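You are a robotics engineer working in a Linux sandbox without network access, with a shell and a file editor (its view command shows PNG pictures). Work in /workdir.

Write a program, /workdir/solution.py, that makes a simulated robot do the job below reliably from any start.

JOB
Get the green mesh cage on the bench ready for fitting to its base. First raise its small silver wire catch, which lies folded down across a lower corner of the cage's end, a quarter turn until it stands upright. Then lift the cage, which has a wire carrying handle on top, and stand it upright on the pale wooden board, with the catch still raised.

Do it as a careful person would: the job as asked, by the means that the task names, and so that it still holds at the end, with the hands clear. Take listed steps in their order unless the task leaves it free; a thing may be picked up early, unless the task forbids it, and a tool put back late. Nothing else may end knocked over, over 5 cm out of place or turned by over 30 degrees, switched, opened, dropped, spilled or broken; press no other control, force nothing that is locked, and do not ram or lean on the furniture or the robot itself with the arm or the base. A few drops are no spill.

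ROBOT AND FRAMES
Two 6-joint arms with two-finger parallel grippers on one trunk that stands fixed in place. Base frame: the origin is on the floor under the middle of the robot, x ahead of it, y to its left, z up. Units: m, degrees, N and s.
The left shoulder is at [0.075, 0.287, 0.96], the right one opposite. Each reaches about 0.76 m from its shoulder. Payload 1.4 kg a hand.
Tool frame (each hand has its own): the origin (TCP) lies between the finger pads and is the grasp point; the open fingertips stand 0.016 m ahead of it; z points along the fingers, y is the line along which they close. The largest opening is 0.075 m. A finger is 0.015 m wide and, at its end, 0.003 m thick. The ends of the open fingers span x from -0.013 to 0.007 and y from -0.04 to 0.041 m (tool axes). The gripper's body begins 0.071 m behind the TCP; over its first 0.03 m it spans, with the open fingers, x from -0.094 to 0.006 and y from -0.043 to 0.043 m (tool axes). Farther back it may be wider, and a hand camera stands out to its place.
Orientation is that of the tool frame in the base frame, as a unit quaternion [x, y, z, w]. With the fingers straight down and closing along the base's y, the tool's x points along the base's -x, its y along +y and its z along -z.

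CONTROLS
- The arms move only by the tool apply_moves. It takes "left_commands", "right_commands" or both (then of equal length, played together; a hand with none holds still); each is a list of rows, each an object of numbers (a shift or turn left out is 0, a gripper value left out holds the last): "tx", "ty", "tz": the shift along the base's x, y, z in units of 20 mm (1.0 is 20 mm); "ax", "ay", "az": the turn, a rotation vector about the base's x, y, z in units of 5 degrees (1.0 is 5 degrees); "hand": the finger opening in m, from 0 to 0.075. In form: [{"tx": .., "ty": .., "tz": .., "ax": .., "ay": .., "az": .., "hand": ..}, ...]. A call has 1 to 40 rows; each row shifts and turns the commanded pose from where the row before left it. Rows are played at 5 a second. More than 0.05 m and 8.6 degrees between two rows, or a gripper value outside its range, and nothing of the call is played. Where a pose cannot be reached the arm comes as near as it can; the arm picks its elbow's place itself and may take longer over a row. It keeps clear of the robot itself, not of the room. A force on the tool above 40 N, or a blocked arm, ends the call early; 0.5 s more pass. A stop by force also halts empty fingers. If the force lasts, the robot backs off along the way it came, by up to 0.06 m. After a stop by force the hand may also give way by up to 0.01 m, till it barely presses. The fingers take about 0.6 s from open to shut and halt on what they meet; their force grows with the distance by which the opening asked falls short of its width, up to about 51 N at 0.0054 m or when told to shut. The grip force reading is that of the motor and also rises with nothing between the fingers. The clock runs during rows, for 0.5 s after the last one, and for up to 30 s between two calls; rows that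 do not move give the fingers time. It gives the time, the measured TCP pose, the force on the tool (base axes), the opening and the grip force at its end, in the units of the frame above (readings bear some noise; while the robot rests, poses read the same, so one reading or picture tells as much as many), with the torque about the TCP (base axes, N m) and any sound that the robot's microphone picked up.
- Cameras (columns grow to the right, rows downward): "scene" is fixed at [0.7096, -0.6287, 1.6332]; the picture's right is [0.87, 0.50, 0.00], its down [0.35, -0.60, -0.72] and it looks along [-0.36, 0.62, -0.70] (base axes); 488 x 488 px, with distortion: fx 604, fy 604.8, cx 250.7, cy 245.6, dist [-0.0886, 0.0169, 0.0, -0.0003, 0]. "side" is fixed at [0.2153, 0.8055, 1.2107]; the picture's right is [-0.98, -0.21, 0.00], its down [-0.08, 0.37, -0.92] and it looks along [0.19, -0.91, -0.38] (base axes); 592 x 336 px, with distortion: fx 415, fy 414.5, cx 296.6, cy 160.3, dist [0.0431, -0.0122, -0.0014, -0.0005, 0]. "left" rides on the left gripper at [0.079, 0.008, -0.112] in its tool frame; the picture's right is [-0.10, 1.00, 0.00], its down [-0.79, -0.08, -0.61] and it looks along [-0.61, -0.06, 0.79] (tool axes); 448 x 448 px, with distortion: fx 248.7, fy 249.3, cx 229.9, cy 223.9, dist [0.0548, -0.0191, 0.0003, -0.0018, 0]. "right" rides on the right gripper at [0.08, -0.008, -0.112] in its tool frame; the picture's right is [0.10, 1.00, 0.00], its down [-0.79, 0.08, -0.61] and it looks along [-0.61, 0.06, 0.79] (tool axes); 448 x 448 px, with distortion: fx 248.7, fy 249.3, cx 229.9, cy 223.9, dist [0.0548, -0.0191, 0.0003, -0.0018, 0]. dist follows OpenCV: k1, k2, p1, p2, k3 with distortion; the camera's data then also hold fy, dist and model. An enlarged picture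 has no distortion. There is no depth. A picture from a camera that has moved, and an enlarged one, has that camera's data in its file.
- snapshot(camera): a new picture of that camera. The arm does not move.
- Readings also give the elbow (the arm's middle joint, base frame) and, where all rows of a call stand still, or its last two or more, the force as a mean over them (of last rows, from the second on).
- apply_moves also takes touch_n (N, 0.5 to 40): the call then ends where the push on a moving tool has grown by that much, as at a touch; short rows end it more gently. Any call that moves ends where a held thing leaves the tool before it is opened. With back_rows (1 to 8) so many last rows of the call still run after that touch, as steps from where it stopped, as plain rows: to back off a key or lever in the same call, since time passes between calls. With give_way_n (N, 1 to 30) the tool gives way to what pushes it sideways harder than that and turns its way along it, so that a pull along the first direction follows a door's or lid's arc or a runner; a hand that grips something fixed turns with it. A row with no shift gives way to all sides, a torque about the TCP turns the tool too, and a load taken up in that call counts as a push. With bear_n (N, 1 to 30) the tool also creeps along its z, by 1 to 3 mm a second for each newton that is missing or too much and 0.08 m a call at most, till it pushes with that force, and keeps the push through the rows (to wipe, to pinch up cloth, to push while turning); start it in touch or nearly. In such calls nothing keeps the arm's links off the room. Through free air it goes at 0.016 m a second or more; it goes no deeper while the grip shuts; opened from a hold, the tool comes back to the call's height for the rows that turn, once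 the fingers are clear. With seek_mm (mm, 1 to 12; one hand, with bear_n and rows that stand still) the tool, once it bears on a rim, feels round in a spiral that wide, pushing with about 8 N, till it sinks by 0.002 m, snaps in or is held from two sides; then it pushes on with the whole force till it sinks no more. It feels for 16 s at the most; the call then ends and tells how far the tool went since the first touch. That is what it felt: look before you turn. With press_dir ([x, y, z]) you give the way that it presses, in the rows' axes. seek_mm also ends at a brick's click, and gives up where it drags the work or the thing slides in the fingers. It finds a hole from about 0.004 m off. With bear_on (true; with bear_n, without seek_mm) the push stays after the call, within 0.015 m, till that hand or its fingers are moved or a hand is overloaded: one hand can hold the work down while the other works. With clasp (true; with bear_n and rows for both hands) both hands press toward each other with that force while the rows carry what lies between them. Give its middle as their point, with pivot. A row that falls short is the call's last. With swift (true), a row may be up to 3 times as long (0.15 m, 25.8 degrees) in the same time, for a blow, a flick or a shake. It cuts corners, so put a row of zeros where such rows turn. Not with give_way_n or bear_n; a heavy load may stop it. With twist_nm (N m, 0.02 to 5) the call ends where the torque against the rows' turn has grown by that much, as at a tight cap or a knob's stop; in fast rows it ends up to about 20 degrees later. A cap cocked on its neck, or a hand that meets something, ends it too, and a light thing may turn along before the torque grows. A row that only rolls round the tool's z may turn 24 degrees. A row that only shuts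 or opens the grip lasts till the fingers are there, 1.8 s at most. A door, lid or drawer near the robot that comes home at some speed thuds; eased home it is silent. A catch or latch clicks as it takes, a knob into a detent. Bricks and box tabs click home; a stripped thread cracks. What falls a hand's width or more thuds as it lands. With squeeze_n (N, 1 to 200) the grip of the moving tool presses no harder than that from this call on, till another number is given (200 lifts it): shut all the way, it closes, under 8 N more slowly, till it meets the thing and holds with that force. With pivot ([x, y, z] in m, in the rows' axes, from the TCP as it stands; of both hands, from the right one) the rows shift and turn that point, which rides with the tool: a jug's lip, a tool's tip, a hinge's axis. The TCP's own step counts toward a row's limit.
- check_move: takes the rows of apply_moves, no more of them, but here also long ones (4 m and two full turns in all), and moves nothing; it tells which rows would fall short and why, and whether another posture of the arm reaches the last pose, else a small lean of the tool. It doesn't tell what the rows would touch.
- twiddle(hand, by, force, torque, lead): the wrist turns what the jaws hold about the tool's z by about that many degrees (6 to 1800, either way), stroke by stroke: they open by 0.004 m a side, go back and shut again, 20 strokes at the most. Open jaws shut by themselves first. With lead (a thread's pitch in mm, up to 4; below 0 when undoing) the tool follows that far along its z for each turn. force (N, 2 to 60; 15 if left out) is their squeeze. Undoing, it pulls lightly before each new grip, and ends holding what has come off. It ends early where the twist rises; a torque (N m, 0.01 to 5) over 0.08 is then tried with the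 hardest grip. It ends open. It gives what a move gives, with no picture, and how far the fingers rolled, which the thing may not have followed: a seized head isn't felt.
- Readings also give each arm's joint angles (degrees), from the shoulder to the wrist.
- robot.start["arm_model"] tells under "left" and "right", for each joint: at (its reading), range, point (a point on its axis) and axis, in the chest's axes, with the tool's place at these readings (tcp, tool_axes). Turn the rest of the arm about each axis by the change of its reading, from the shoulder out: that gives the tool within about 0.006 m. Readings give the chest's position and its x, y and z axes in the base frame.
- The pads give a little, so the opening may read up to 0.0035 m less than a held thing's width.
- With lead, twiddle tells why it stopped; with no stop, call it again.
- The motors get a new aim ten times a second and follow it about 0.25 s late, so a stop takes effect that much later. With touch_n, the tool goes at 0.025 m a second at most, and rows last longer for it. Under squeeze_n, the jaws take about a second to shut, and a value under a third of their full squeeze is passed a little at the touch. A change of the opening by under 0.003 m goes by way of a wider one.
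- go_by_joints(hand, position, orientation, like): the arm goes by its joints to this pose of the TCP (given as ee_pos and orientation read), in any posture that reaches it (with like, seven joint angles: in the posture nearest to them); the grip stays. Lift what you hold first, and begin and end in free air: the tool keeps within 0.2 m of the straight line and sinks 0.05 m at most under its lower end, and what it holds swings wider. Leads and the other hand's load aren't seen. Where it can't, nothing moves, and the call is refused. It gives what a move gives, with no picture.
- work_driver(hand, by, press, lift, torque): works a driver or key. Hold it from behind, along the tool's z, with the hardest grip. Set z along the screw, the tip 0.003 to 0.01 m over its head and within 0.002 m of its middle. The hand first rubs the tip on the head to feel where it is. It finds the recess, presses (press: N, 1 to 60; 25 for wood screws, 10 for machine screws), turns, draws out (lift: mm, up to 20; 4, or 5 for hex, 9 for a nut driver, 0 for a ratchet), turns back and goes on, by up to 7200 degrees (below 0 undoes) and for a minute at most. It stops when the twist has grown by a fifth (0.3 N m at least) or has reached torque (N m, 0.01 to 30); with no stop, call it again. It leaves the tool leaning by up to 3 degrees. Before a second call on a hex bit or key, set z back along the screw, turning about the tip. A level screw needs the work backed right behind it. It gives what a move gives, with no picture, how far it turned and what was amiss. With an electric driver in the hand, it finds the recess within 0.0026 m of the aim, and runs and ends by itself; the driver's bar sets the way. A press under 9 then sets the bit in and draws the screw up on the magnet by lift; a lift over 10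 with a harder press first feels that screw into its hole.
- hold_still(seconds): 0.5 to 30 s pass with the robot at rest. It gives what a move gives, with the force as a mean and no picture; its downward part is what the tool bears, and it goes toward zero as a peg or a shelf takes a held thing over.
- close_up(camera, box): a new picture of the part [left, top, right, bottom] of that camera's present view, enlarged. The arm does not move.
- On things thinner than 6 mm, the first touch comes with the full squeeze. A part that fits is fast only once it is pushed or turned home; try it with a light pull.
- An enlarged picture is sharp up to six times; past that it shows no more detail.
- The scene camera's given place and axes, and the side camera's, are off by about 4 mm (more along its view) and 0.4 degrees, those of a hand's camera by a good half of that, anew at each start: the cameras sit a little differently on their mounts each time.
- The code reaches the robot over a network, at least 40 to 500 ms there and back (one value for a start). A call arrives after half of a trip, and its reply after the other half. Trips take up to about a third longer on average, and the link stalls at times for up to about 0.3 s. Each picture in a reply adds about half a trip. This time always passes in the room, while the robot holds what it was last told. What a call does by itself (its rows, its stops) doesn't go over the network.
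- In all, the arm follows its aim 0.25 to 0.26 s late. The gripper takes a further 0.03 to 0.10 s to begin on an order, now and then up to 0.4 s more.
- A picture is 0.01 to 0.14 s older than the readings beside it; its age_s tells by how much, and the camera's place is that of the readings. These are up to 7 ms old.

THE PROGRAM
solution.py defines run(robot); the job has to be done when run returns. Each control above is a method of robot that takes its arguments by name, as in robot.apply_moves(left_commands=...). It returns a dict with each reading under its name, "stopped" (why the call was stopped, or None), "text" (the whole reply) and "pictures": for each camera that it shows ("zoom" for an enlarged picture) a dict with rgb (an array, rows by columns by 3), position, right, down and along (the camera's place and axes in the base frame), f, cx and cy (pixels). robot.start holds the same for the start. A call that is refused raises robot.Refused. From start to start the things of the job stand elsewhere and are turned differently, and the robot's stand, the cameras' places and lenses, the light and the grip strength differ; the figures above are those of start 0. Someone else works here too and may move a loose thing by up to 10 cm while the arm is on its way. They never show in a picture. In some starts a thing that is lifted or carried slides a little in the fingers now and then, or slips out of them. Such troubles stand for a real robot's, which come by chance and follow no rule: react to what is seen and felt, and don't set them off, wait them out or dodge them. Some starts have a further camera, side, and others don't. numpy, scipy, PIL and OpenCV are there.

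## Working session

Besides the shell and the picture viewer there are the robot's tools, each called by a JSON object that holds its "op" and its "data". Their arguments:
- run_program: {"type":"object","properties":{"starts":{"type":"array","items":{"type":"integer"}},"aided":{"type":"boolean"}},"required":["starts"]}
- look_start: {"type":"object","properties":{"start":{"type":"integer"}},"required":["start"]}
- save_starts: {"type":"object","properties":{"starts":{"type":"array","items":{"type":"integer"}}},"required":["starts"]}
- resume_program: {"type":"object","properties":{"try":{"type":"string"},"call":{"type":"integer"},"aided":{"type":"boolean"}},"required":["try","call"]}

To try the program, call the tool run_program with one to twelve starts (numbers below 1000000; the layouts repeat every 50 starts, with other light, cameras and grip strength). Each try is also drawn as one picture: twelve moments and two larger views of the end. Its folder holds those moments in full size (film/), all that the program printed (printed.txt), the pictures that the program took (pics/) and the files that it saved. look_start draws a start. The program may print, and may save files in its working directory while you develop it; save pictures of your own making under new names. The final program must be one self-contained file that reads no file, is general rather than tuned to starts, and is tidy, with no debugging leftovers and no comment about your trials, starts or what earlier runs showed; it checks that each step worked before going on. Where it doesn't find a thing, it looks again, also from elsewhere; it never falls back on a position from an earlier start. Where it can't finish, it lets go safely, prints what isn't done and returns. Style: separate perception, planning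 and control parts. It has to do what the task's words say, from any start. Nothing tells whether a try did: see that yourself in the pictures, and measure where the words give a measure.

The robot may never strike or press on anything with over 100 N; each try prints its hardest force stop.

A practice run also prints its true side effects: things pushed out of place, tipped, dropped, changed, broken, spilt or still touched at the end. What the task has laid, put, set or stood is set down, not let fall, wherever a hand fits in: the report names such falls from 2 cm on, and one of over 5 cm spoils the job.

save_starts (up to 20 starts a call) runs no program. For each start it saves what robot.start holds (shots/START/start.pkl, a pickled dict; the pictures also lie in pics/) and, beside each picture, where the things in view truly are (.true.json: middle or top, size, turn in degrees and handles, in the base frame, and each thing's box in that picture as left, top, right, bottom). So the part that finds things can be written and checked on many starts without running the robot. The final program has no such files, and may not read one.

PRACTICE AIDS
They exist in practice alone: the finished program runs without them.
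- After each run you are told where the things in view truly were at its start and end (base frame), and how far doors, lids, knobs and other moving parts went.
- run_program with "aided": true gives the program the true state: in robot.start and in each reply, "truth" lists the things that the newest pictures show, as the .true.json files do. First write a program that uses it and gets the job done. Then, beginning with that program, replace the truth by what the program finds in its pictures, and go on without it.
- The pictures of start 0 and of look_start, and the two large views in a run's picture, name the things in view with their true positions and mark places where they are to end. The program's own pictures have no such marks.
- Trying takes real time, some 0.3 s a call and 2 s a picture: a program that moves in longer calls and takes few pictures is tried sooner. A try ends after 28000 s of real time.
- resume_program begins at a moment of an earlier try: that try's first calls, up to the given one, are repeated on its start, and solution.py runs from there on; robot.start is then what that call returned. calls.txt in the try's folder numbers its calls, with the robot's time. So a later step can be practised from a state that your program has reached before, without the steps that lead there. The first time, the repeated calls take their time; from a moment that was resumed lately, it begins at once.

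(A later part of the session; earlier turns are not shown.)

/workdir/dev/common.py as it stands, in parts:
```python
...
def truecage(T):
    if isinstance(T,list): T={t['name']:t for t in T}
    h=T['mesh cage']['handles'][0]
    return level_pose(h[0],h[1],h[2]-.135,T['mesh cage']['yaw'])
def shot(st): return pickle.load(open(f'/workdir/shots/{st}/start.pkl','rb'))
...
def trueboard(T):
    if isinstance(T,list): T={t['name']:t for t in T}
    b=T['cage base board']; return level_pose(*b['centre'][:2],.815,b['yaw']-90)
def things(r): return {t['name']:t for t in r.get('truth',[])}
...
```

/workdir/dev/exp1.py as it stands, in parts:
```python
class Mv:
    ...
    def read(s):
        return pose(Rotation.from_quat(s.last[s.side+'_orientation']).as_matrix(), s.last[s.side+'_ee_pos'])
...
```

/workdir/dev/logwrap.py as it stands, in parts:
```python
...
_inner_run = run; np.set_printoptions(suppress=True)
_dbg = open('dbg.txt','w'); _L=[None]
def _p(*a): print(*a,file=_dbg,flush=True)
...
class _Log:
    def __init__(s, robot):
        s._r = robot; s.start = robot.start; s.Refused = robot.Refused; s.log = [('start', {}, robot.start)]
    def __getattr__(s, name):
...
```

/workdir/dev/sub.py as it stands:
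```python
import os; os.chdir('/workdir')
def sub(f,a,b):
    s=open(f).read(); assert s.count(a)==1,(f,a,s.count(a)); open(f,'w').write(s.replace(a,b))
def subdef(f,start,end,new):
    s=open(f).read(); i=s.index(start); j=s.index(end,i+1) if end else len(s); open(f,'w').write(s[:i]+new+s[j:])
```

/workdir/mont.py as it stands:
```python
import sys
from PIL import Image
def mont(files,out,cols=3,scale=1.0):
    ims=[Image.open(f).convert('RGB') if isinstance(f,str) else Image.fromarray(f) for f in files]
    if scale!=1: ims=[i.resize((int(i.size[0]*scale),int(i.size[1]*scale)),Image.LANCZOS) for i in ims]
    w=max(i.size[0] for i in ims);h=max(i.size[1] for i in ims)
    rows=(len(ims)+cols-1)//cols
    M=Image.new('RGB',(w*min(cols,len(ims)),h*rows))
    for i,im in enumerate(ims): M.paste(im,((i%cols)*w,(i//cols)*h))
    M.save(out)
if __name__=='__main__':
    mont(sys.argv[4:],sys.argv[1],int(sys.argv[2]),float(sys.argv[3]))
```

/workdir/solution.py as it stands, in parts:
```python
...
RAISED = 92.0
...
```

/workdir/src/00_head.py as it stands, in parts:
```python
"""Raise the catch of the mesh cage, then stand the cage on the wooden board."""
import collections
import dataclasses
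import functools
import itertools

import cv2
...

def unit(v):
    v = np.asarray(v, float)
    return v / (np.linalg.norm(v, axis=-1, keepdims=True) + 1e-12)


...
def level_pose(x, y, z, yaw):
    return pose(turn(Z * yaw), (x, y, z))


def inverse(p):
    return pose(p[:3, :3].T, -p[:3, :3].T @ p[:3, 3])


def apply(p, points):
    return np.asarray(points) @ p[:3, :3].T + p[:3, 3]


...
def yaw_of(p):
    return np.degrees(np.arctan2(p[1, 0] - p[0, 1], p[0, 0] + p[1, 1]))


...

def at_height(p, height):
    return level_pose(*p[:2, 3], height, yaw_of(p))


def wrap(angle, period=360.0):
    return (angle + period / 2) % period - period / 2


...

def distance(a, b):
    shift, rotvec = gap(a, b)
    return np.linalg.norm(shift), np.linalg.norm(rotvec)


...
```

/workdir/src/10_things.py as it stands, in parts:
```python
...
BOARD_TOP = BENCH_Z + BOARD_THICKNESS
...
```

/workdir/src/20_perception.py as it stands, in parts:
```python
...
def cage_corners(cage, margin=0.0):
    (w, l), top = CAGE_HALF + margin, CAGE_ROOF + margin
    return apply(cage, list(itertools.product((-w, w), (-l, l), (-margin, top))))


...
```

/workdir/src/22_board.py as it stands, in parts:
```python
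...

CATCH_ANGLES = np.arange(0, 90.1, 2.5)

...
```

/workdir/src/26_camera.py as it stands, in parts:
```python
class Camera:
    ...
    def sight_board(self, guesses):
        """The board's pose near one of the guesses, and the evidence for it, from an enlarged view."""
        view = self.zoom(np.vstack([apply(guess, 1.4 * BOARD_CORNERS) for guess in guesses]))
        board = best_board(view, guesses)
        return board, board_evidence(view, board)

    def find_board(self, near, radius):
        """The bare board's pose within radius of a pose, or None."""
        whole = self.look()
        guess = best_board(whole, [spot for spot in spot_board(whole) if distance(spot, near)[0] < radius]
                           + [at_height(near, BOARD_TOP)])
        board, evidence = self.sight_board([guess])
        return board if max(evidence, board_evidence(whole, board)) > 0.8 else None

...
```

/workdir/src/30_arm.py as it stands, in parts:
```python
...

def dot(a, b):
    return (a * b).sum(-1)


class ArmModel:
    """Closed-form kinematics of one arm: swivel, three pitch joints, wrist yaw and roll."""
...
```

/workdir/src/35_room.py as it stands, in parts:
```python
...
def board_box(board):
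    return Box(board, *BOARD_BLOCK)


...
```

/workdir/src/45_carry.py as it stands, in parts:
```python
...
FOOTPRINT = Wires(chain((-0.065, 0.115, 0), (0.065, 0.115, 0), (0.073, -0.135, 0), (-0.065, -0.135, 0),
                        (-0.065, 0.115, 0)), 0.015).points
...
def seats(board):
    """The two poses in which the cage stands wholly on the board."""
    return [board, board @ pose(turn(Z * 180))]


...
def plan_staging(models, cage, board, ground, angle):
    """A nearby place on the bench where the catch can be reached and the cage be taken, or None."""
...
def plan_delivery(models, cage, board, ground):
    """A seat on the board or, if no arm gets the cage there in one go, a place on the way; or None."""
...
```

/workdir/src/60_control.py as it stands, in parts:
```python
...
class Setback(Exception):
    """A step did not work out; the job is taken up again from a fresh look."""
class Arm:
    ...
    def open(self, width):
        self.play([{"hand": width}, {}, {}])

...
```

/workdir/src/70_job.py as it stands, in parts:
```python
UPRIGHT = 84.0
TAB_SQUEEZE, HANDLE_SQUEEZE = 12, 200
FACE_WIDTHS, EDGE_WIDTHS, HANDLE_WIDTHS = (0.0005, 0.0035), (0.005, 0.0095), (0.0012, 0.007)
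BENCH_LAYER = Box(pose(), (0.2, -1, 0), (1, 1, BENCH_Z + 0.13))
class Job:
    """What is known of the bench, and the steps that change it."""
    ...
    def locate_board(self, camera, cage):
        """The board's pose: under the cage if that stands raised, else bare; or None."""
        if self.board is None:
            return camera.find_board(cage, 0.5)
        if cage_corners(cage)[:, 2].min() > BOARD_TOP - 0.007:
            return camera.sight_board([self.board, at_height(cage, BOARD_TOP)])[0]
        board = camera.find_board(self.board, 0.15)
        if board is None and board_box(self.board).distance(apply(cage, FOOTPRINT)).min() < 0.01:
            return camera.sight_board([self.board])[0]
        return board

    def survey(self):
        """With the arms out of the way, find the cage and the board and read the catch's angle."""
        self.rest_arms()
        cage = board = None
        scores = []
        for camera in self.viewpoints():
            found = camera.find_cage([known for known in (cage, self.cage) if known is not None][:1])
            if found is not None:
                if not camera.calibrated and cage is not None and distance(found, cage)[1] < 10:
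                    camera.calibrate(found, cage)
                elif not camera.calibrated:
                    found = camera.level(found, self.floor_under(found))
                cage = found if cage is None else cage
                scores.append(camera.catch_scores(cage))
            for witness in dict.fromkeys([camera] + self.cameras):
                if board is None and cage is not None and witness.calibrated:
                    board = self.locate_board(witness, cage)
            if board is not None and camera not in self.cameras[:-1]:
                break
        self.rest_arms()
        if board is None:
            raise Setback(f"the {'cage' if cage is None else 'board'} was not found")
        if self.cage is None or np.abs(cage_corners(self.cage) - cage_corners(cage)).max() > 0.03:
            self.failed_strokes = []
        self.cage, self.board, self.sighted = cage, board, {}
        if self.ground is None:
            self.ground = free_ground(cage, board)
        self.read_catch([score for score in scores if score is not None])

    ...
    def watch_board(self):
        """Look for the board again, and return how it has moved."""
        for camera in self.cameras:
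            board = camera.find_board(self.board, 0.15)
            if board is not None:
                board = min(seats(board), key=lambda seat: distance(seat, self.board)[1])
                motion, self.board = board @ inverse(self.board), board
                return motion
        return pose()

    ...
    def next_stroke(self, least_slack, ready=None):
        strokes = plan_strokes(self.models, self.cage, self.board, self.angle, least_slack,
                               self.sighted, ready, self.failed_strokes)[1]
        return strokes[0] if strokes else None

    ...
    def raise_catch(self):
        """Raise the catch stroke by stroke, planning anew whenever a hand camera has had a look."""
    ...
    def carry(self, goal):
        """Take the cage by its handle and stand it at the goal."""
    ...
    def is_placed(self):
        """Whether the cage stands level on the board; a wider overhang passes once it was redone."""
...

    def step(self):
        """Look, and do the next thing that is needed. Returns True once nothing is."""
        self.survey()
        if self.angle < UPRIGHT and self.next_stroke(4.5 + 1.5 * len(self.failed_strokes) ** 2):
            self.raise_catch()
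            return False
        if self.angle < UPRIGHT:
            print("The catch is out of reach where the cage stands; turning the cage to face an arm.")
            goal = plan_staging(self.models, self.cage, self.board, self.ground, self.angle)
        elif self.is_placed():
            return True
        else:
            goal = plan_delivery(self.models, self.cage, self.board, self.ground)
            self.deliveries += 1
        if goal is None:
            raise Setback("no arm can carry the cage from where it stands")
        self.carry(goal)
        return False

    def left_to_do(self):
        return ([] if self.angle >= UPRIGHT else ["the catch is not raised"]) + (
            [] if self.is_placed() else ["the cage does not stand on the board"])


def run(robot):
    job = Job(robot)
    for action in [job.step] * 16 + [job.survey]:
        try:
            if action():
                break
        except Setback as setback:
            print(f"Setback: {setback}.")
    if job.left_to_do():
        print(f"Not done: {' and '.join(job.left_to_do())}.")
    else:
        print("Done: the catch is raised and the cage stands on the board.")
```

```bash
cd /workdir; for r in runs/015_*; do echo $r; grep -h "survey\|RAISED\|NONE" $r/dbg.txt | sed 's/  */ /g; s/\(\.[0-9]\)[0-9]\{6,\}/\1/g' | cut -c1-150; done
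```

```text
runs/015_start11
#12 survey cage(462,-4,800.0 y-70.5 t0.0) board(428,321,815.0 y17.2 t0.0) angle 0.0 TRUE [0.461, -0.006] z0.8 y-70.0 t0 c-0.0
#16 glimpse NONE TRUE [0.453, -0.094] z0.8 y-86.0 t0 c-0.0
#16 poise RAISED Setback("the right hand's camera does not see the cage where it should be") TRUE [0.453, -0.094] z0.8 y-86.0 t0 c-0.0
#18 carry RAISED Setback("the right hand's camera does not see the cage where it should be") TRUE [0.453, -0.094] z0.8 y-86.0 t0 c-0.0
#29 survey cage(454,-91,800.1 y-86.1 t0.1) board(428,321,815.0 y17.2 t0.0) angle 0.0 TRUE [0.453, -0.094] z0.8 y-86.0 t0 c-0.0
#93 survey cage(457,34,799.8 y-55.9 t0.0) board(429,320,815.0 y17.2 t0.0) angle 0.0 TRUE [0.456, 0.032] z0.8 y-56.0 t0 c-0.0
#143 survey cage(459,36,799.7 y-55.5 t0.0) board(429,320,815.0 y17.2 t0.0) angle 89.4 TRUE [0.457, 0.034] z0.8 y-55.0 t0 c90.0
#202 survey cage(432,322,814.2 y17.4 t0.0) board(429,321,815.0 y17.0 t0.0) angle 89.4 TRUE [0.429, 0.319] z0.815 y18.0 t0 c90.0
runs/015_start14
#12 survey cage(436,-146,800.0 y-105.5 t0.0) board(538,155,815.0 y94.8 t0.0) angle 0.0 TRUE [0.434, -0.143] z0.8 y-106.0 t0 c-0.0
#82 survey cage(460,-96,799.4 y179.1 t0.0) board(538,154,815.0 y94.8 t0.0) angle 0.0 TRUE [0.459, -0.093] z0.8 y179.0 t0 c-0.0
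#85 glimpse NONE TRUE [0.541, -0.083] z0.8 y-165.0 t0 c-0.0
#85 poise RAISED Setback("the left hand's camera does not see the cage where it should be") TRUE [0.541, -0.083] z0.8 y-165.0 t0 c-0.0
#97 survey cage(543,-85,799.4 y-165.2 t0.2) board(538,154,815.0 y94.8 t0.0) angle 0.0 TRUE [0.541, -0.083] z0.8 y-165.0 t0 c-0.0
#165 survey cage(531,-87,799.2 y-164.5 t0.2) board(538,154,815.0 y95.0 t0.0) angle 88.0 TRUE [0.529, -0.085] z0.8 y-164.0 t0 c88.8
#229 survey cage(539,156,815.5 y-85.0 t0.0) board(538,155,815.0 y94.8 t0.0) angle 88.0 TRUE [0.537, 0.159] z0.815 y-85.0 t0 c88.8
runs/015_start16
#11 survey cage(511,-170,800.0 y-155.1 t0.0) board(544,101,815.0 y103.3 t0.0) angle 0.0 TRUE [0.509, -0.17] z0.8 y-155.0 t0 c-0.0
#59 survey cage(517,-179,799.9 y-154.6 t0.0) board(544,101,815.0 y103.3 t0.0) angle 88.0 TRUE [0.515, -0.179] z0.8 y-155.0 t0 c89.2
#113 survey cage(543,102,815.0 y-76.5 t0.2) board(552,103,815.0 y103.3 t0.0) angle 88.0 TRUE [0.54, 0.102] z0.815 y-77.0 t0 c89.2
#159 survey cage(547,99,814.9 y-76.8 t0.2) board(541,100,815.0 y-76.7 t0.0) angle 88.0 TRUE [0.545, 0.099] z0.815 y-77.0 t0 c89.2
runs/015_start17
#11 survey cage(527,-91,800.0 y-56.1 t0.0) board(524,146,815.0 y90.5 t0.0) angle 0.0 TRUE [0.526, -0.089] z0.8 y-56.0 t0 c-0.0
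#64 survey cage(535,-86,800.0 y-55.3 t0.0) board(524,146,815.0 y90.5 t0.0) angle 89.9 TRUE [0.534, -0.084] z0.8 y-56.0 t0 c90.0
#146 survey cage(523,147,814.7 y-89.3 t0.1) board(523,146,815.0 y-89.5 t0.0) angle 89.9 TRUE [0.524, 0.148] z0.815 y-90.0 t0 c90.0
runs/015_start57
#10 survey cage(507,-100,800.0 y93.1 t0.0) board(515,121,815.0 y97.3 t0.0) angle 0.0 TRUE [0.512, -0.096] z0.8 y93.0 t0 c-0.0
#18 carry RAISED Setback('the cage is not where it was') TRUE [0.56, -0.033] z0.8 y84.0 t0 c-0.0
#27 survey cage(554,-37,800.4 y84.2 t0.0) board(515,121,815.0 y97.3 t0.0) angle 0.0 TRUE [0.56, -0.033] z0.8 y84.0 t0 c-0.0
#86 survey cage(529,-111,800.1 y-171.0 t0.1) board(515,121,815.0 y97.3 t0.0) angle 0.0 TRUE [0.534, -0.107] z0.8 y-171.0 t0 c-0.0
#143 survey cage(533,-117,800.1 y-169.9 t0.1) board(515,121,815.0 y97.3 t0.0) angle 88.4 TRUE [0.537, -0.113] z0.8 y-170.0 t0 c90.0
#213 survey cage(516,123,815.0 y-82.8 t0.1) board(515,121,815.0 y-82.7 t0.0) angle 88.4 TRUE [0.523, 0.127] z0.815 y-83.0 t0 c90.0
runs/015_start68
#10 survey cage(485,-65,800.0 y-118.1 t0.0) board(564,170,815.0 y81.2 t0.0) angle 0.0 TRUE [0.489, -0.065] z0.8 y-118.0 t0 c-0.0
#14 glimpse NONE TRUE [0.513, -0.116] z0.8 y-122.0 t0 c-0.0
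#14 poise RAISED Setback("the right hand's camera does not see the cage where it should be") TRUE [0.513, -0.116] z0.8 y-122.0 t0 c-0.0
#24 survey cage(509,-116,800.1 y-121.8 t0.1) board(564,170,815.0 y81.0 t0.0) angle 0.0 TRUE [0.513, -0.116] z0.8 y-122.0 t0 c-0.0
#76 survey cage(517,-115,800.3 y-120.8 t0.0) board(564,170,815.0 y81.0 t0.0) angle 87.9 TRUE [0.521, -0.115] z0.8 y-121.0 t0 c89.6
#135 survey cage(566,171,815.3 y-99.3 t0.1) board(565,170,815.0 y81.0 t0.0) angle 87.9 TRUE [0.571, 0.17] z0.815 y-100.0 t0 c89.6
```

View /workdir/runs/015_start16/film.png

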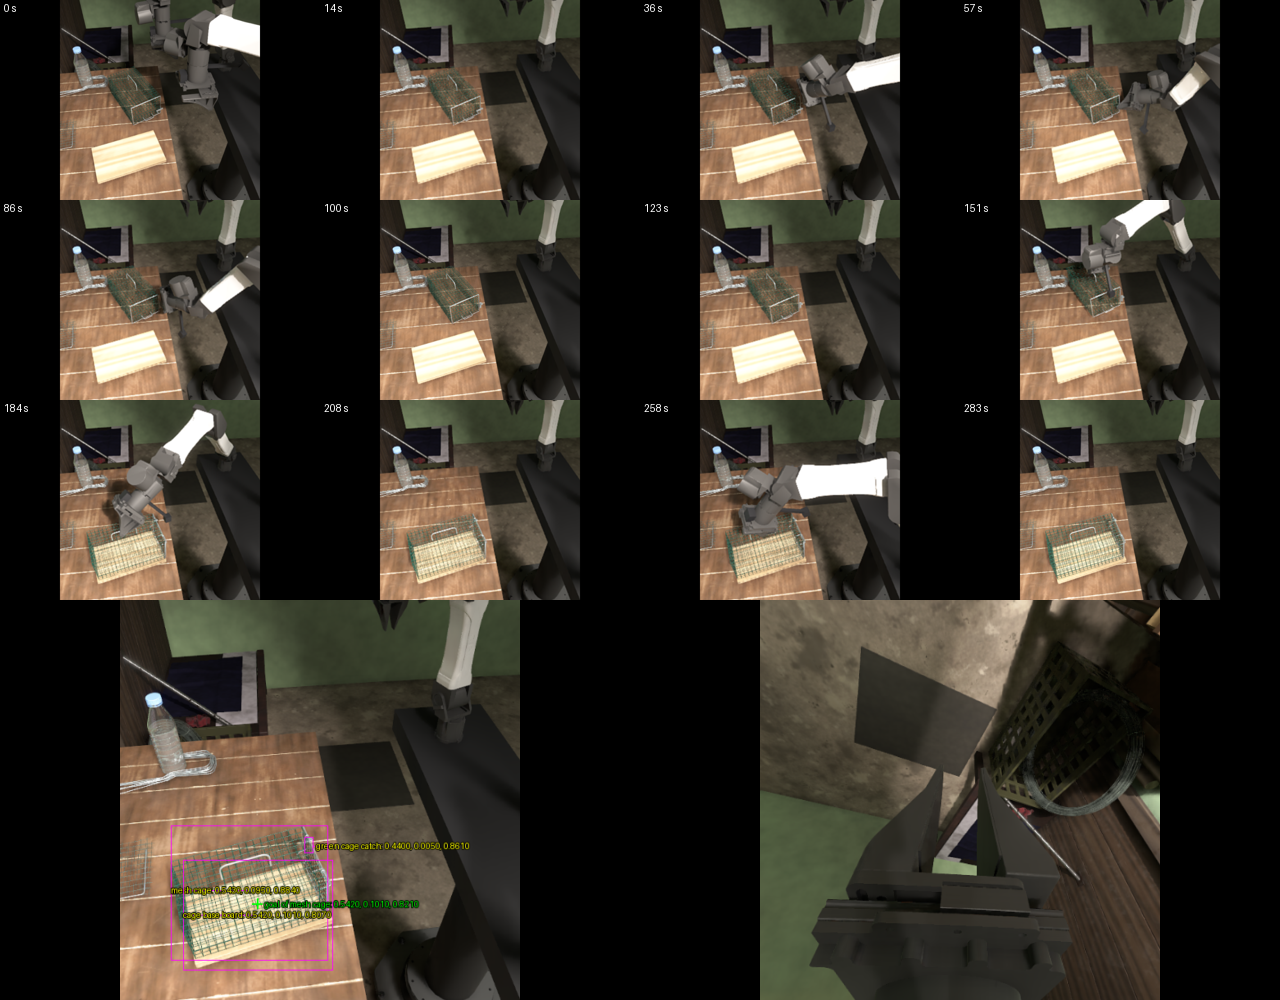

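```bash
cd /workdir && cat > /tmp/e.py <<'E'
exec(open('/workdir/dev/sub.py').read())
# geometry
sub('src/30_arm.py','''def dot(a, b):
    return (a * b).sum(-1)


''','')
sub('src/00_head.py','''def unit(v):''','''def dot(a, b):
    return (a * b).sum(-1)


def unit(v):''')
sub('src/00_head.py','''"""Raise the catch of the mesh cage, then stand the cage on the wooden board."""''','''"""Raise the catch of the mesh cage, then stand the cage on the wooden board.

Perception fits wire models of the cage, its catch and the board to the pictures.
Planning picks the arm, the grip and the path from the arms' kinematics.
Control steers the hands by their cameras, checks each step, and looks afresh after a setback.
"""''')
sub('src/00_head.py','''def at_height(p, height):
''','''def at_height(p, height):
    """The pose made level and put at that height."""
''')
sub('src/00_head.py','''def distance(a, b):
''','''def distance(a, b):
    """The length and the angle between two poses."""
''')
# board hysteresis
sub('src/22_board.py','''CATCH_ANGLES = np''','''def covered_board(known, seen):
    """A board that is seen through the cage keeps its known pose unless it has clearly moved."""
    seen = level_pose(*seen[:3, 3], yaw_of(known) + wrap(yaw_of(seen) - yaw_of(known), 180))
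    shift, angle = distance(known, seen)
    return seen if shift > 0.012 or angle > 4 else known


CATCH_ANGLES = np''')
subdef('src/70_job.py','''        if cage_corners(cage)[:, 2].min() > BOARD_TOP - 0.007:''','    def survey(','''        if cage_corners(cage)[:, 2].min() > BOARD_TOP - 0.007:
            return covered_board(self.board, camera.sight_board([self.board, at_height(cage, BOARD_TOP)])[0])
        board = camera.find_board(self.board, 0.15)
        if board_box(self.board).distance(apply(cage, FOOTPRINT)).min() < 0.01:
            return covered_board(self.board, camera.sight_board([self.board])[0] if board is None else board)
        return board

''')
sub('src/70_job.py','''board = min(seats(board), key=lambda seat: distance(seat, self.board)[1])''','''board = covered_board(self.board, board)''')
subdef('src/70_job.py','    def step(self):',None,'''    def left_to_do(self):
        needs = {"the catch is not raised": self.angle < UPRIGHT,
                 "the cage does not stand on the board": not self.is_placed()}
        return [need for need, open_still in needs.items() if open_still]

    def advance(self):
        """Do the next thing that is needed."""
        if self.angle >= UPRIGHT:
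            goal = plan_delivery(self.models, self.cage, self.board, self.ground)
            self.deliveries += 1
        elif self.next_stroke(4.5 + 1.5 * len(self.failed_strokes) ** 2):
            self.raise_catch()
            return
        else:
            print("The catch is out of reach where the cage stands; turning the cage to face an arm.")
            goal = plan_staging(self.models, self.cage, self.board, self.ground, self.angle)
        if goal is None:
            raise Setback("no arm can carry the cage from where it stands")
        self.carry(goal)


def attempt(action):
    try:
        action()
    except Setback as setback:
        print(f"Setback: {setback}.")
        return False
    return True


def run(robot):
    job = Job(robot)
    for steps_left in reversed(range(MOST_STEPS + 1)):
        surveyed = any(attempt(job.survey) for _ in range(3))
        if not (surveyed and job.left_to_do() and steps_left):
            break
        attempt(job.advance)
    undone = job.left_to_do() + ([] if surveyed else ["the last look at the bench failed"])
    print(f"Not done: {'; '.join(undone)}." if undone else "Done: the catch is raised and the cage is on the board.")
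''')
sub('src/70_job.py','UPRIGHT = 84.0\n','UPRIGHT = 84.0\nMOST_STEPS = 16\n')
E
python /tmp/e.py; awk 'length>118{print FILENAME": "FNR": "length}' src/*.py; python - <<'E'
exec(open('/workdir/dev/common.py').read())
import os
for st in sorted(map(int,os.listdir('/workdir/shots'))):
    P=shot(st)['pictures']; print(st,[ (k,np.round(P[k]['position'],2).tolist(),P[k]['rgb'].shape[1],round(P[k]['f'])) for k in ('scene','side') if k in P])
E
```

```text
0 [('scene', [0.71, -0.63, 1.63], 488, 604), ('side', [0.22, 0.81, 1.21], 592, 415)]
1 [('scene', [0.86, -0.24, 1.54], 488, 519), ('side', [0.68, -0.99, 1.35], 592, 465)]
2 [('scene', [0.91, -0.2, 1.42], 488, 477), ('side', [0.91, 0.65, 1.17], 592, 465)]
3 [('scene', [0.85, -0.79, 1.87], 488, 604), ('side', [0.65, 0.7, 1.27], 592, 464)]
4 [('scene', [0.61, 0.52, 1.38], 488, 599), ('side', [0.04, 1.0, 1.3], 592, 465)]
5 [('scene', [0.49, -0.88, 1.4], 488, 604), ('side', [0.26, 0.69, 1.21], 592, 417)]
6 [('scene', [0.85, -0.67, 1.41], 488, 468), ('side', [-0.06, 0.71, 1.23], 592, 440)]
7 [('scene', [0.51, 0.63, 1.36], 488, 562), ('side', [0.75, -0.56, 1.26], 592, 465)]
8 [('scene', [0.36, -0.52, 1.43], 488, 453), ('side', [0.01, 1.48, 1.58], 592, 465)]
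9 [('scene', [0.7, -0.51, 1.53], 488, 481), ('side', [0.03, 0.65, 1.28], 592, 389)]
10 [('scene', [0.81, 0.09, 1.57], 488, 497), ('side', [0.83, -0.53, 1.16], 592, 452)]
11 [('scene', [0.51, -0.45, 1.51], 488, 502), ('side', [-0.03, 0.86, 1.22], 592, 448)]
12 [('scene', [0.57, -0.42, 1.6], 488, 524), ('side', [0.8, 0.61, 1.22], 592, 465)]
13 [('scene', [0.89, 0.75, 1.61], 488, 604), ('side', [0.01, 0.64, 1.1], 592, 465)]
14 [('scene', [0.65, -0.88, 1.67], 488, 604), ('side', [-0.09, 1.01, 1.3], 592, 465)]
15 [('scene', [0.44, -0.8, 1.57], 488, 558), ('side', [-0.36, -0.57, 1.27], 592, 465)]
16 [('scene', [0.48, 0.53, 1.48], 488, 532), ('side', [0.13, 1.01, 1.2], 592, 465)]
17 [('scene', [0.8, -0.66, 1.59], 488, 604), ('side', [0.17, -0.97, 1.11], 592, 465)]
18 [('scene', [0.81, 0.9, 1.62], 488, 604), ('side', [0.01, 0.72, 1.1], 592, 465)]
19 [('scene', [0.84, -0.75, 1.66], 488, 604), ('side', [0.17, -0.75, 1.19], 592, 465)]
```

```bash
cd /workdir && cat > /tmp/e.py <<'E'
exec(open('/workdir/dev/sub.py').read())
sub('dev/logwrap.py','''s._r = robot; s.start = robot.start;''','''s._r = robot; s.start = dict(robot.start, pictures={k:v for k,v in robot.start['pictures'].items() if k not in _DROP});''')
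sub('dev/logwrap.py','''_dbg = open''','''_DROP=()
_dbg = open''')
E
python /tmp/e.py; cat > dev/build.sh <<'E'
#!/bin/bash
cd /workdir; (cat src/*.py dev/logwrap.py; echo "$1") > solution.py && python -c "import solution" && rm -f dbg.txt
E
cat > dev/s.sh <<'E'
#!/bin/bash
cd /workdir; for r in runs/$1; do echo $r; grep -h "${2:-survey\|RAISED\|NONE}" $r/dbg.txt | sed 's/  */ /g; s/\(\.[0-9]\)[0-9]\{6,\}/\1/g; s/TRUE/T/; s/Setback//; s/,815.0 / /; s/ t0.0)/)/g' | cut -c1-150; done
E
chmod +x dev/*.sh; dev/build.sh "_DROP=('side',)"
```

```text
(no output)
```

{"op": "run_program", "data": {"starts": [50,51,52,53,54,55,56,58,59,60,63,65], "aided": true}}

```text
start 50: the program ran to its end; ended at 218 s after 116 calls; force stops 0; side effects: none; picture: runs/016_start50/film.png
truly, at the start (base frame, m): green cage catch middle [0.431, -0.165, 0.83], turned to -0.0 degrees (shut 0.0, open 90.0); mesh cage middle [0.539, -0.091, 0.869], turned -77.0 degrees; cage base board middle [0.479, 0.251, 0.807], turned -89.0 degrees; green cage flap middle [0.425, -0.113, 0.852], turned to -0.0 degrees (shut 0.0, open 230.0); bottle cap middle [0.739, -0.331, 0.995], turned -70.0 degrees
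truly, at the end (base frame, m): green cage catch middle [0.549, 0.132, 0.861], turned to 90.0 degrees (shut 0.0, open 90.0); mesh cage middle [0.482, 0.252, 0.884], turned 1.0 degrees; cage base board middle [0.479, 0.251, 0.807], turned -89.0 degrees
truly, parts that move: green cage catch turns from 0 (shut) to 90 (open) degrees: -0 at the start, -0 to 90 on the way, 90 at the end; green cage flap turns from 0 (shut) to 230 (open) degrees: -0 at the start, -0 to 2.9 on the way, -0 at the end; long-nose pliers handle turns from 0 (shut) to 30 (open) degrees: 0 at the start, 0 to 0 on the way, 0 at the end
Done: the catch is raised and the cage is on the board.

start 51: the program ran to its end; ended at 309 s after 142 calls; force stops 0; side effects: none; picture: runs/016_start51/film.png
truly, at the start (base frame, m): green cage catch middle [0.444, -0.251, 0.83], turned to -0.0 degrees (shut 0.0, open 90.0); mesh cage middle [0.415, -0.124, 0.869], turned -9.0 degrees; cage base board middle [0.426, 0.234, 0.807], turned -107.0 degrees; green cage flap middle [0.394, -0.238, 0.852], turned to -0.0 degrees (shut 0.0, open 230.0); bottle cap middle [0.689, -0.331, 0.995], turned -70.0 degrees; water bottle middle [0.689, -0.331, 0.899], turned -70.0 degrees; wire frame middle [0.713, -0.331, 0.808], turned -92.0 degrees; wire frame middle [0.717, -0.33, 0.812], turned -92.0 degrees; wire frame middle [0.713, -0.327, 0.801], turned -91.0 degrees; wire frame middle [0.721, -0.327, 0.81], turned -84.0 degrees; wire frame middle [0.723, -0.322, 0.814], turned -84.0 degrees; wire frame middle [0.72, -0.32, 0.803], turned -84.0 degrees; wire frame middle [0.725, -0.328, 0.807], turned -84.0 degrees
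truly, at the end (base frame, m): green cage catch middle [0.454, 0.096, 0.861], turned to 90.0 degrees (shut 0.0, open 90.0); mesh cage middle [0.428, 0.231, 0.884], turned -17.0 degrees; cage base board middle [0.426, 0.234, 0.807], turned -107.0 degrees
truly, parts that move: green cage catch turns from 0 (shut) to 90 (open) degrees: -0 at the start, -0 to 90 on the way, 90 at the end; green cage flap turns from 0 (shut) to 230 (open) degrees: -0 at the start, -0 to 0.2 on the way, -0 at the end; long-nose pliers handle turns from 0 (shut) to 30 (open) degrees: 0 at the start, 0 to 0 on the way, 0 at the end; row of wire tips turns from 0 (shut) to 120 (open) degrees: -0 at the start, -0 to -0 on the way, -0 at the end
Setback: the cage is not where it was.
Done: the catch is raised and the cage is on the board.

start 52: the program ran to its end; ended at 274 s after 141 calls; force stops 0; side effects: none; picture: runs/016_start52/film.png
truly, at the start (base frame, m): green cage catch middle [0.445, -0.167, 0.83], turned to -0.0 degrees (shut 0.0, open 90.0); mesh cage middle [0.391, -0.048, 0.869], turned 3.0 degrees; cage base board middle [0.461, 0.305, 0.807], turned 91.0 degrees; green cage flap middle [0.392, -0.164, 0.852], turned to -0.0 degrees (shut 0.0, open 230.0); bottle cap middle [0.689, -0.281, 0.995], turned -70.0 degrees; water bottle middle [0.689, -0.281, 0.899], turned -70.0 degrees
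truly, at the end (base frame, m): green cage catch middle [0.533, 0.184, 0.861], turned to 90.0 degrees (shut 0.0, open 90.0); mesh cage middle [0.466, 0.304, 0.884], turned 1.0 degrees; cage base board middle [0.461, 0.305, 0.807], turned 91.0 degrees
truly, parts that move: green cage catch turns from 0 (shut) to 90 (open) degrees: -0 at the start, -0 to 90 on the way, 90 at the end; green cage flap turns from 0 (shut) to 230 (open) degrees: -0 at the start, -0 to 0.7 on the way, 0 at the end; long-nose pliers handle turns from 0 (shut) to 30 (open) degrees: 0 at the start, 0 to 0 on the way, 0 at the end; row of wire tips turns from 0 (shut) to 120 (open) degrees: -0 at the start, -0 to -0 on the way, -0 at the end; row of wire tips turns from 0 (shut) to 120 (open) degrees: -0 at the start, -0 to -0 on the way, -0 at the end; row of wire tips turns from 0 (shut) to 120 (open) degrees: -0 at the start, -0 to -0 on the way, -0 at the end; row of wire ends turns from 0 (shut) to 100 (open) degrees: -0 at the start, -0 to -0 on the way, -0 at the end
Setback: the cage has left the fingers.
Done: the catch is raised and the cage is on the board.

start 53: the program ran to its end; ended at 297 s after 166 calls; force stops 0; side effects: none; picture: runs/016_start53/film.png
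truly, at the start (base frame, m): green cage catch middle [0.593, -0.088, 0.83], turned to -0.0 degrees (shut 0.0, open 90.0); mesh cage middle [0.464, -0.108, 0.869], turned 77.0 degrees; cage base board middle [0.357, 0.183, 0.807], turned -81.0 degrees; green cage flap middle [0.576, -0.138, 0.852], turned to -0.0 degrees (shut 0.0, open 230.0); bottle cap middle [0.639, -0.331, 0.995], turned -70.0 degrees; water bottle middle [0.639, -0.331, 0.899], turned -70.0 degrees; wire frame middle [0.663, -0.331, 0.808], turned -92.0 degrees; wire frame middle [0.667, -0.33, 0.812], turned -92.0 degrees; wire frame middle [0.663, -0.327, 0.801], turned -91.0 degrees; wire frame middle [0.673, -0.322, 0.814], turned -84.0 degrees; wire frame middle [0.671, -0.327, 0.81], turned -84.0 degrees; wire frame middle [0.668, -0.332, 0.805], turned -91.0 degrees; wire frame middle [0.67, -0.32, 0.803], turned -84.0 degrees; wire frame middle [0.675, -0.328, 0.807], turned -84.0 degrees
truly, at the end (base frame, m): green cage catch middle [0.27, 0.295, 0.861], turned to 90.0 degrees (shut 0.0, open 90.0); mesh cage middle [0.353, 0.186, 0.884], turned -171.0 degrees; cage base board middle [0.357, 0.183, 0.807], turned -81.0 degrees; green cage flap middle [0.338, 0.301, 0.867], turned to 0.0 degrees (shut 0.0, open 230.0)
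truly, parts that move: green cage catch turns from 0 (shut) to 90 (open) degrees: -0 at the start, -0 to 90 on the way, 90 at the end; green cage flap turns from 0 (shut) to 230 (open) degrees: -0 at the start, -0 to 0.5 on the way, 0 at the end; long-nose pliers handle turns from 0 (shut) to 30 (open) degrees: 0 at the start, 0 to 0 on the way, 0 at the end; row of wire tips turns from 0 (shut) to 120 (open) degrees: -0 at the start, -0 to -0 on the way, -0 at the end; row of wire tips turns from 0 (shut) to 120 (open) degrees: -0 at the start, -0 to -0 on the way, -0 at the end; row of wire tips turns from 0 (shut) to 120 (open) degrees: -0 at the start, -0 to -0 on the way, -0 at the end; row of wire tips turns from 0 (shut) to 120 (open) degrees: -0 at the start, -0 to -0 on the way, -0 at the end; row of wire tips turns from 0 (shut) to 120 (open) degrees: -0 at the start, -0 to -0 on the way, -0 at the end
The catch is out of reach where the cage stands; turning the cage to face an arm.
Done: the catch is raised and the cage is on the board.

start 54: the program ran to its end; ended at 217 s after 115 calls; force stops 0; side effects: none; picture: runs/016_start54/film.png
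truly, at the start (base frame, m): green cage catch middle [0.338, -0.043, 0.83], turned to -0.0 degrees (shut 0.0, open 90.0); mesh cage middle [0.38, -0.167, 0.869], turned 177.0 degrees; cage base board middle [0.429, 0.096, 0.807], turned -92.0 degrees; green cage flap middle [0.39, -0.051, 0.852], turned to -0.0 degrees (shut 0.0, open 230.0); bottle cap middle [0.689, -0.331, 0.995], turned -70.0 degrees
truly, at the end (base frame, m): green cage catch middle [0.37, 0.227, 0.861], turned to 90.0 degrees (shut 0.0, open 90.0); mesh cage middle [0.43, 0.104, 0.884], turned 178.0 degrees; cage base board middle [0.429, 0.096, 0.807], turned -92.0 degrees
truly, parts that move: green cage catch turns from 0 (shut) to 90 (open) degrees: -0 at the start, -0 to 90 on the way, 90 at the end; green cage flap turns from 0 (shut) to 230 (open) degrees: -0 at the start, -0 to 0.3 on the way, -0 at the end; long-nose pliers handle turns from 0 (shut) to 30 (open) degrees: 0 at the start, 0 to 0 on the way, 0 at the end
Done: the catch is raised and the cage is on the board.

start 55: the program ran to its end; ended at 211 s after 111 calls; force stops 0; side effects: none; picture: runs/016_start55/film.png
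truly, at the start (base frame, m): green cage catch middle [0.415, -0.15, 0.83], turned to -0.0 degrees (shut 0.0, open 90.0); mesh cage middle [0.524, -0.077, 0.869], turned -78.0 degrees; cage base board middle [0.449, 0.146, 0.807], turned -168.0 degrees; green cage flap middle [0.41, -0.098, 0.852], turned to -0.0 degrees (shut 0.0, open 230.0)
truly, at the end (base frame, m): green cage catch middle [0.344, 0.055, 0.861], turned to 90.0 degrees (shut 0.0, open 90.0); mesh cage middle [0.448, 0.144, 0.884], turned -78.0 degrees; cage base board middle [0.449, 0.146, 0.807], turned -168.0 degrees
truly, parts that move: green cage catch turns from 0 (shut) to 90 (open) degrees: -0 at the start, -0 to 90 on the way, 90 at the end; green cage flap turns from 0 (shut) to 230 (open) degrees: -0 at the start, -0 to 1.6 on the way, -0 at the end; long-nose pliers handle turns from 0 (shut) to 30 (open) degrees: 0 at the start, 0 to 0 on the way, 0 at the end
Done: the catch is raised and the cage is on the board.

start 56: the program ran to its end; ended at 179 s after 103 calls; force stops 0; side effects: none; picture: runs/016_start56/film.png
truly, at the start (base frame, m): green cage catch middle [0.381, -0.093, 0.83], turned to -0.0 degrees (shut 0.0, open 90.0); mesh cage middle [0.474, -0.001, 0.869], turned -67.0 degrees; cage base board middle [0.438, 0.248, 0.807], turned -82.0 degrees; green cage flap middle [0.366, -0.043, 0.852], turned to -0.0 degrees (shut 0.0, open 230.0); bottle cap middle [0.689, -0.281, 0.995], turned -70.0 degrees; water bottle middle [0.689, -0.281, 0.899], turned -70.0 degrees
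truly, at the end (base frame, m): green cage catch middle [0.527, 0.139, 0.861], turned to 90.0 degrees (shut 0.0, open 90.0); mesh cage middle [0.444, 0.249, 0.884], turned 9.0 degrees; cage base board middle [0.438, 0.248, 0.807], turned -82.0 degrees
truly, parts that move: green cage catch turns from 0 (shut) to 90 (open) degrees: -0 at the start, -0 to 90 on the way, 90 at the end; green cage flap turns from 0 (shut) to 230 (open) degrees: -0 at the start, -0 to 0.1 on the way, 0 at the end; long-nose pliers handle turns from 0 (shut) to 30 (open) degrees: 0 at the start, 0 to 0 on the way, 0 at the end; row of wire tips turns from 0 (shut) to 120 (open) degrees: -0 at the start, -0 to -0 on the way, -0 at the end; row of wire ends turns from 0 (shut) to 100 (open) degrees: -0 at the start, -0 to -0 on the way, -0 at the end; row of wire tips turns from 0 (shut) to 120 (open) degrees: -0 at the start, -0 to -0 on the way, -0 at the end; row of wire ends turns from 0 (shut) to 100 (open) degrees: 0 at the start, 0 to 0 on the way, 0 at the end; row of wire tips turns from 0 (shut) to 120 (open) degrees: -0 at the start, -0 to -0 on the way, -0 at the end
Done: the catch is raised and the cage is on the board.

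start 58: the program ran to its end; ended at 257 s after 148 calls; force stops 0; side effects: none; picture: runs/016_start58/film.png
truly, at the start (base frame, m): green cage catch middle [0.319, -0.088, 0.83], turned to -0.0 degrees (shut 0.0, open 90.0); mesh cage middle [0.439, -0.038, 0.869], turned -89.0 degrees; cage base board middle [0.363, 0.195, 0.807], turned 85.0 degrees; green cage flap middle [0.323, -0.036, 0.852], turned to -0.0 degrees (shut 0.0, open 230.0); bottle cap middle [0.639, -0.281, 0.995], turned -70.0 degrees; water bottle middle [0.639, -0.281, 0.899], turned -70.0 degrees
truly, at the end (base frame, m): green cage catch middle [0.423, 0.068, 0.861], turned to 90.0 degrees (shut 0.0, open 90.0); mesh cage middle [0.368, 0.193, 0.884], turned -4.0 degrees; cage base board middle [0.363, 0.195, 0.807], turned 85.0 degrees
truly, parts that move: green cage catch turns from 0 (shut) to 90 (open) degrees: -0 at the start, -0 to 90 on the way, 90 at the end; green cage flap turns from 0 (shut) to 230 (open) degrees: -0 at the start, -0 to 0.2 on the way, -0 at the end; long-nose pliers handle turns from 0 (shut) to 30 (open) degrees: 0 at the start, 0 to 0 on the way, 0 at the end
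The catch is out of reach where the cage stands; turning the cage to face an arm.
Done: the catch is raised and the cage is on the board.

start 59: the program ran to its end; ended at 273 s after 162 calls; force stops 0; side effects: none; picture: runs/016_start59/film.png
truly, at the start (base frame, m): green cage catch middle [0.427, -0.194, 0.83], turned to -0.0 degrees (shut 0.0, open 90.0); mesh cage middle [0.53, -0.114, 0.869], turned -74.0 degrees; cage base board middle [0.411, 0.155, 0.807], turned -120.0 degrees; green cage flap middle [0.418, -0.143, 0.852], turned to -0.0 degrees (shut 0.0, open 230.0); bottle cap middle [0.689, -0.331, 0.995], turned -70.0 degrees; water bottle middle [0.689, -0.331, 0.899], turned -70.0 degrees; wire frame middle [0.713, -0.331, 0.808], turned -92.0 degrees; wire frame middle [0.717, -0.33, 0.812], turned -92.0 degrees; wire frame middle [0.713, -0.327, 0.801], turned -91.0 degrees; wire frame middle [0.721, -0.327, 0.81], turned -84.0 degrees; wire frame middle [0.723, -0.322, 0.814], turned -84.0 degrees
truly, at the end (base frame, m): green cage catch middle [0.413, 0.016, 0.861], turned to 87.9 degrees (shut 0.0, open 90.0); mesh cage middle [0.415, 0.153, 0.884], turned -29.0 degrees; cage base board middle [0.411, 0.155, 0.807], turned -120.0 degrees
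truly, parts that move: green cage catch turns from 0 (shut) to 90 (open) degrees: -0 at the start, -0 to 90 on the way, 87.9 at the end; green cage flap turns from 0 (shut) to 230 (open) degrees: -0 at the start, -0 to 0.9 on the way, -0 at the end; long-nose pliers handle turns from 0 (shut) to 30 (open) degrees: 0 at the start, 0 to 0 on the way, 0 at the end
Setback: the cage is not where it was.
The catch is out of reach where the cage stands; turning the cage to face an arm.
Done: the catch is raised and the cage is on the board.

start 60: the program ran to its end; ended at 234 s after 140 calls; force stops 0; side effects: none; picture: runs/016_start60/film.png
truly, at the start (base frame, m): green cage catch middle [0.432, -0.224, 0.83], turned to -0.0 degrees (shut 0.0, open 90.0); mesh cage middle [0.385, -0.102, 0.869], turned -1.0 degrees; cage base board middle [0.449, 0.156, 0.807], turned 92.0 degrees; green cage flap middle [0.38, -0.218, 0.852], turned to -0.0 degrees (shut 0.0, open 230.0); wire frame middle [0.713, -0.331, 0.808], turned -92.0 degrees
truly, at the end (base frame, m): green cage catch middle [0.524, 0.035, 0.861], turned to 90.0 degrees (shut 0.0, open 90.0); mesh cage middle [0.455, 0.154, 0.884], turned 2.0 degrees; cage base board middle [0.449, 0.156, 0.807], turned 92.0 degrees
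truly, parts that move: green cage catch turns from 0 (shut) to 90 (open) degrees: -0 at the start, -0 to 90 on the way, 90 at the end; green cage flap turns from 0 (shut) to 230 (open) degrees: -0 at the start, -0 to 4.4 on the way, 0 at the end; long-nose pliers handle turns from 0 (shut) to 30 (open) degrees: 0 at the start, 0 to 0 on the way, 0 at the end
Setback: the right arm stopped: stopped in row 14 (right hand): the held thing left the tool; the commanded pose is now the measured one.
Done: the catch is raised and the cage is on the board.

start 63: the program ran to its end; ended at 198 s after 102 calls; force stops 0; side effects: none; picture: runs/016_start63/film.png
truly, at the start (base frame, m): green cage catch middle [0.348, -0.097, 0.83], turned to -0.0 degrees (shut 0.0, open 90.0); mesh cage middle [0.47, -0.143, 0.869], turned -132.0 degrees; cage base board middle [0.535, 0.102, 0.807], turned 7.0 degrees; green cage flap middle [0.387, -0.063, 0.852], turned to -0.0 degrees (shut 0.0, open 230.0); bottle cap middle [0.689, -0.381, 0.995], turned -70.0 degrees; water bottle middle [0.689, -0.381, 0.899], turned -70.0 degrees; wire frame middle [0.713, -0.381, 0.808], turned -92.0 degrees; wire frame middle [0.717, -0.38, 0.812], turned -92.0 degrees; wire frame middle [0.713, -0.377, 0.801], turned -91.0 degrees; wire frame middle [0.721, -0.377, 0.81], turned -84.0 degrees; wire frame middle [0.723, -0.372, 0.814], turned -84.0 degrees; wire frame middle [0.718, -0.382, 0.805], turned -91.0 degrees; wire frame middle [0.72, -0.37, 0.803], turned -84.0 degrees; wire frame middle [0.725, -0.378, 0.807], turned -84.0 degrees
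truly, at the end (base frame, m): green cage catch middle [0.419, 0.018, 0.861], turned to 90.0 degrees (shut 0.0, open 90.0); mesh cage middle [0.53, 0.098, 0.884], turned -82.0 degrees; cage base board middle [0.535, 0.102, 0.807], turned 7.0 degrees
truly, parts that move: green cage catch turns from 0 (shut) to 90 (open) degrees: -0 at the start, -0 to 90 on the way, 90 at the end; green cage flap turns from 0 (shut) to 230 (open) degrees: -0 at the start, -0 to 0.1 on the way, 0 at the end; long-nose pliers handle turns from 0 (shut) to 30 (open) degrees: 0 at the start, 0 to 0 on the way, 0 at the end
Done: the catch is raised and the cage is on the board.

start 65: the program ran to its end; ended at 321 s after 181 calls; force stops 0; side effects: none; picture: runs/016_start65/film.png
truly, at the start (base frame, m): green cage catch middle [0.544, -0.322, 0.83], turned to -0.0 degrees (shut 0.0, open 90.0); mesh cage middle [0.486, -0.205, 0.869], turned 5.0 degrees; cage base board middle [0.431, 0.213, 0.807], turned -86.0 degrees; green cage flap middle [0.491, -0.321, 0.852], turned to -0.0 degrees (shut 0.0, open 230.0)
truly, at the end (base frame, m): green cage catch middle [0.359, 0.331, 0.861], turned to 89.9 degrees (shut 0.0, open 90.0); mesh cage middle [0.431, 0.215, 0.884], turned -176.0 degrees; cage base board middle [0.431, 0.213, 0.807], turned -86.0 degrees; green cage flap middle [0.427, 0.33, 0.867], turned to -0.0 degrees (shut 0.0, open 230.0)
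truly, parts that move: green cage catch turns from 0 (shut) to 90 (open) degrees: -0 at the start, -0 to 89.9 on the way, 89.9 at the end; green cage flap turns from 0 (shut) to 230 (open) degrees: -0 at the start, -0 to 0.5 on the way, -0 at the end; long-nose pliers handle turns from 0 (shut) to 30 (open) degrees: 0 at the start, 0 to 0 on the way, 0 at the end
The catch is out of reach where the cage stands; turning the cage to face an arm.
Done: the catch is raised and the cage is on the board.
```

```bash
cd /workdir && cat > dev/summ.py <<'E'
exec(open('/workdir/dev/common.py').read())
for d in sorted(glob.glob('/workdir/runs/'+sys.argv[1])):
    L=pickle.load(open(d+'/log.pkl','rb')); T={}; tilt=0; zmax=0; cs=[]
    for i,(n,k,r) in enumerate(L):
        T.update(things(r))
        if 'mesh cage' in T: tilt=max(tilt,T['mesh cage']['tilt']); zmax=max(zmax,T['mesh cage']['foot_top_z'][0])
        c=T.get('green cage catch',{}).get('now',0)
        if not cs or abs(cs[-1][1]-c)>0.8: cs.append((i,c))
    e=inverse(trueboard(T))@truecage(T)
    print(d.split('/')[-1],'err',np.round(e[:2,3]*1e3),round(wrap(yaw_of(e),180)),'maxtilt',tilt,'zmax',zmax,' '.join(f'{i}:{c:.0f}' for i,c in cs[1:]))
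E
python dev/summ.py '016*'; dev/s.sh '016*' 'RAISED\|NONE' | grep -B1 '^#' | grep -v '^--'
```

```text
016_start50 err [ 1. -3.] 0 maxtilt 6 zmax 0.836 24:58 50:90
016_start51 err [1. 0.] 0 maxtilt 2 zmax 0.836 26:19 44:17 46:80 48:81 75:90
016_start52 err [1. 2.] 0 maxtilt 3 zmax 0.836 24:22 47:90
016_start53 err [-0. -1.] 0 maxtilt 2 zmax 0.834 78:57 94:55 96:90
016_start54 err [-5. -5.] 0 maxtilt 2 zmax 0.84 23:51 26:49 43:51 45:90
016_start55 err [ 2. -0.] 0 maxtilt 1 zmax 0.844 29:55 48:90
016_start56 err [-2. -3.] 1 maxtilt 2 zmax 0.833 23:57 42:58 44:90
016_start58 err [2. 1.] 1 maxtilt 5 zmax 0.838 68:61 84:62 86:90
016_start59 err [-1. -3.] 1 maxtilt 3 zmax 0.836 80:54 103:90 105:88
016_start60 err [ 2. -0.] 0 maxtilt 5 zmax 0.836 26:21 46:24 48:63 73:60 75:90
016_start63 err [-0. -3.] 1 maxtilt 2 zmax 0.835 26:34 41:36 43:90
016_start65 err [-4.  0.] 0 maxtilt 3 zmax 0.836 83:50 110:90
runs/016_start51
#55 poise RAISED ('the cage is not where it was') T [0.466, -0.203] z0.8 y-16.0 t0 c80.5
runs/016_start52
#79 tote RAISED ('the cage has left the fingers') T [0.388, -0.047] z0.8 y5.0 t0 c90.0
#81 carry RAISED ('the cage has left the fingers') T [0.388, -0.047] z0.8 y5.0 t0 c90.0
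runs/016_start59
#12 poise RAISED ('the cage is not where it was') T [0.493, -0.147] z0.8 y-77.0 t0 c-0.0
```

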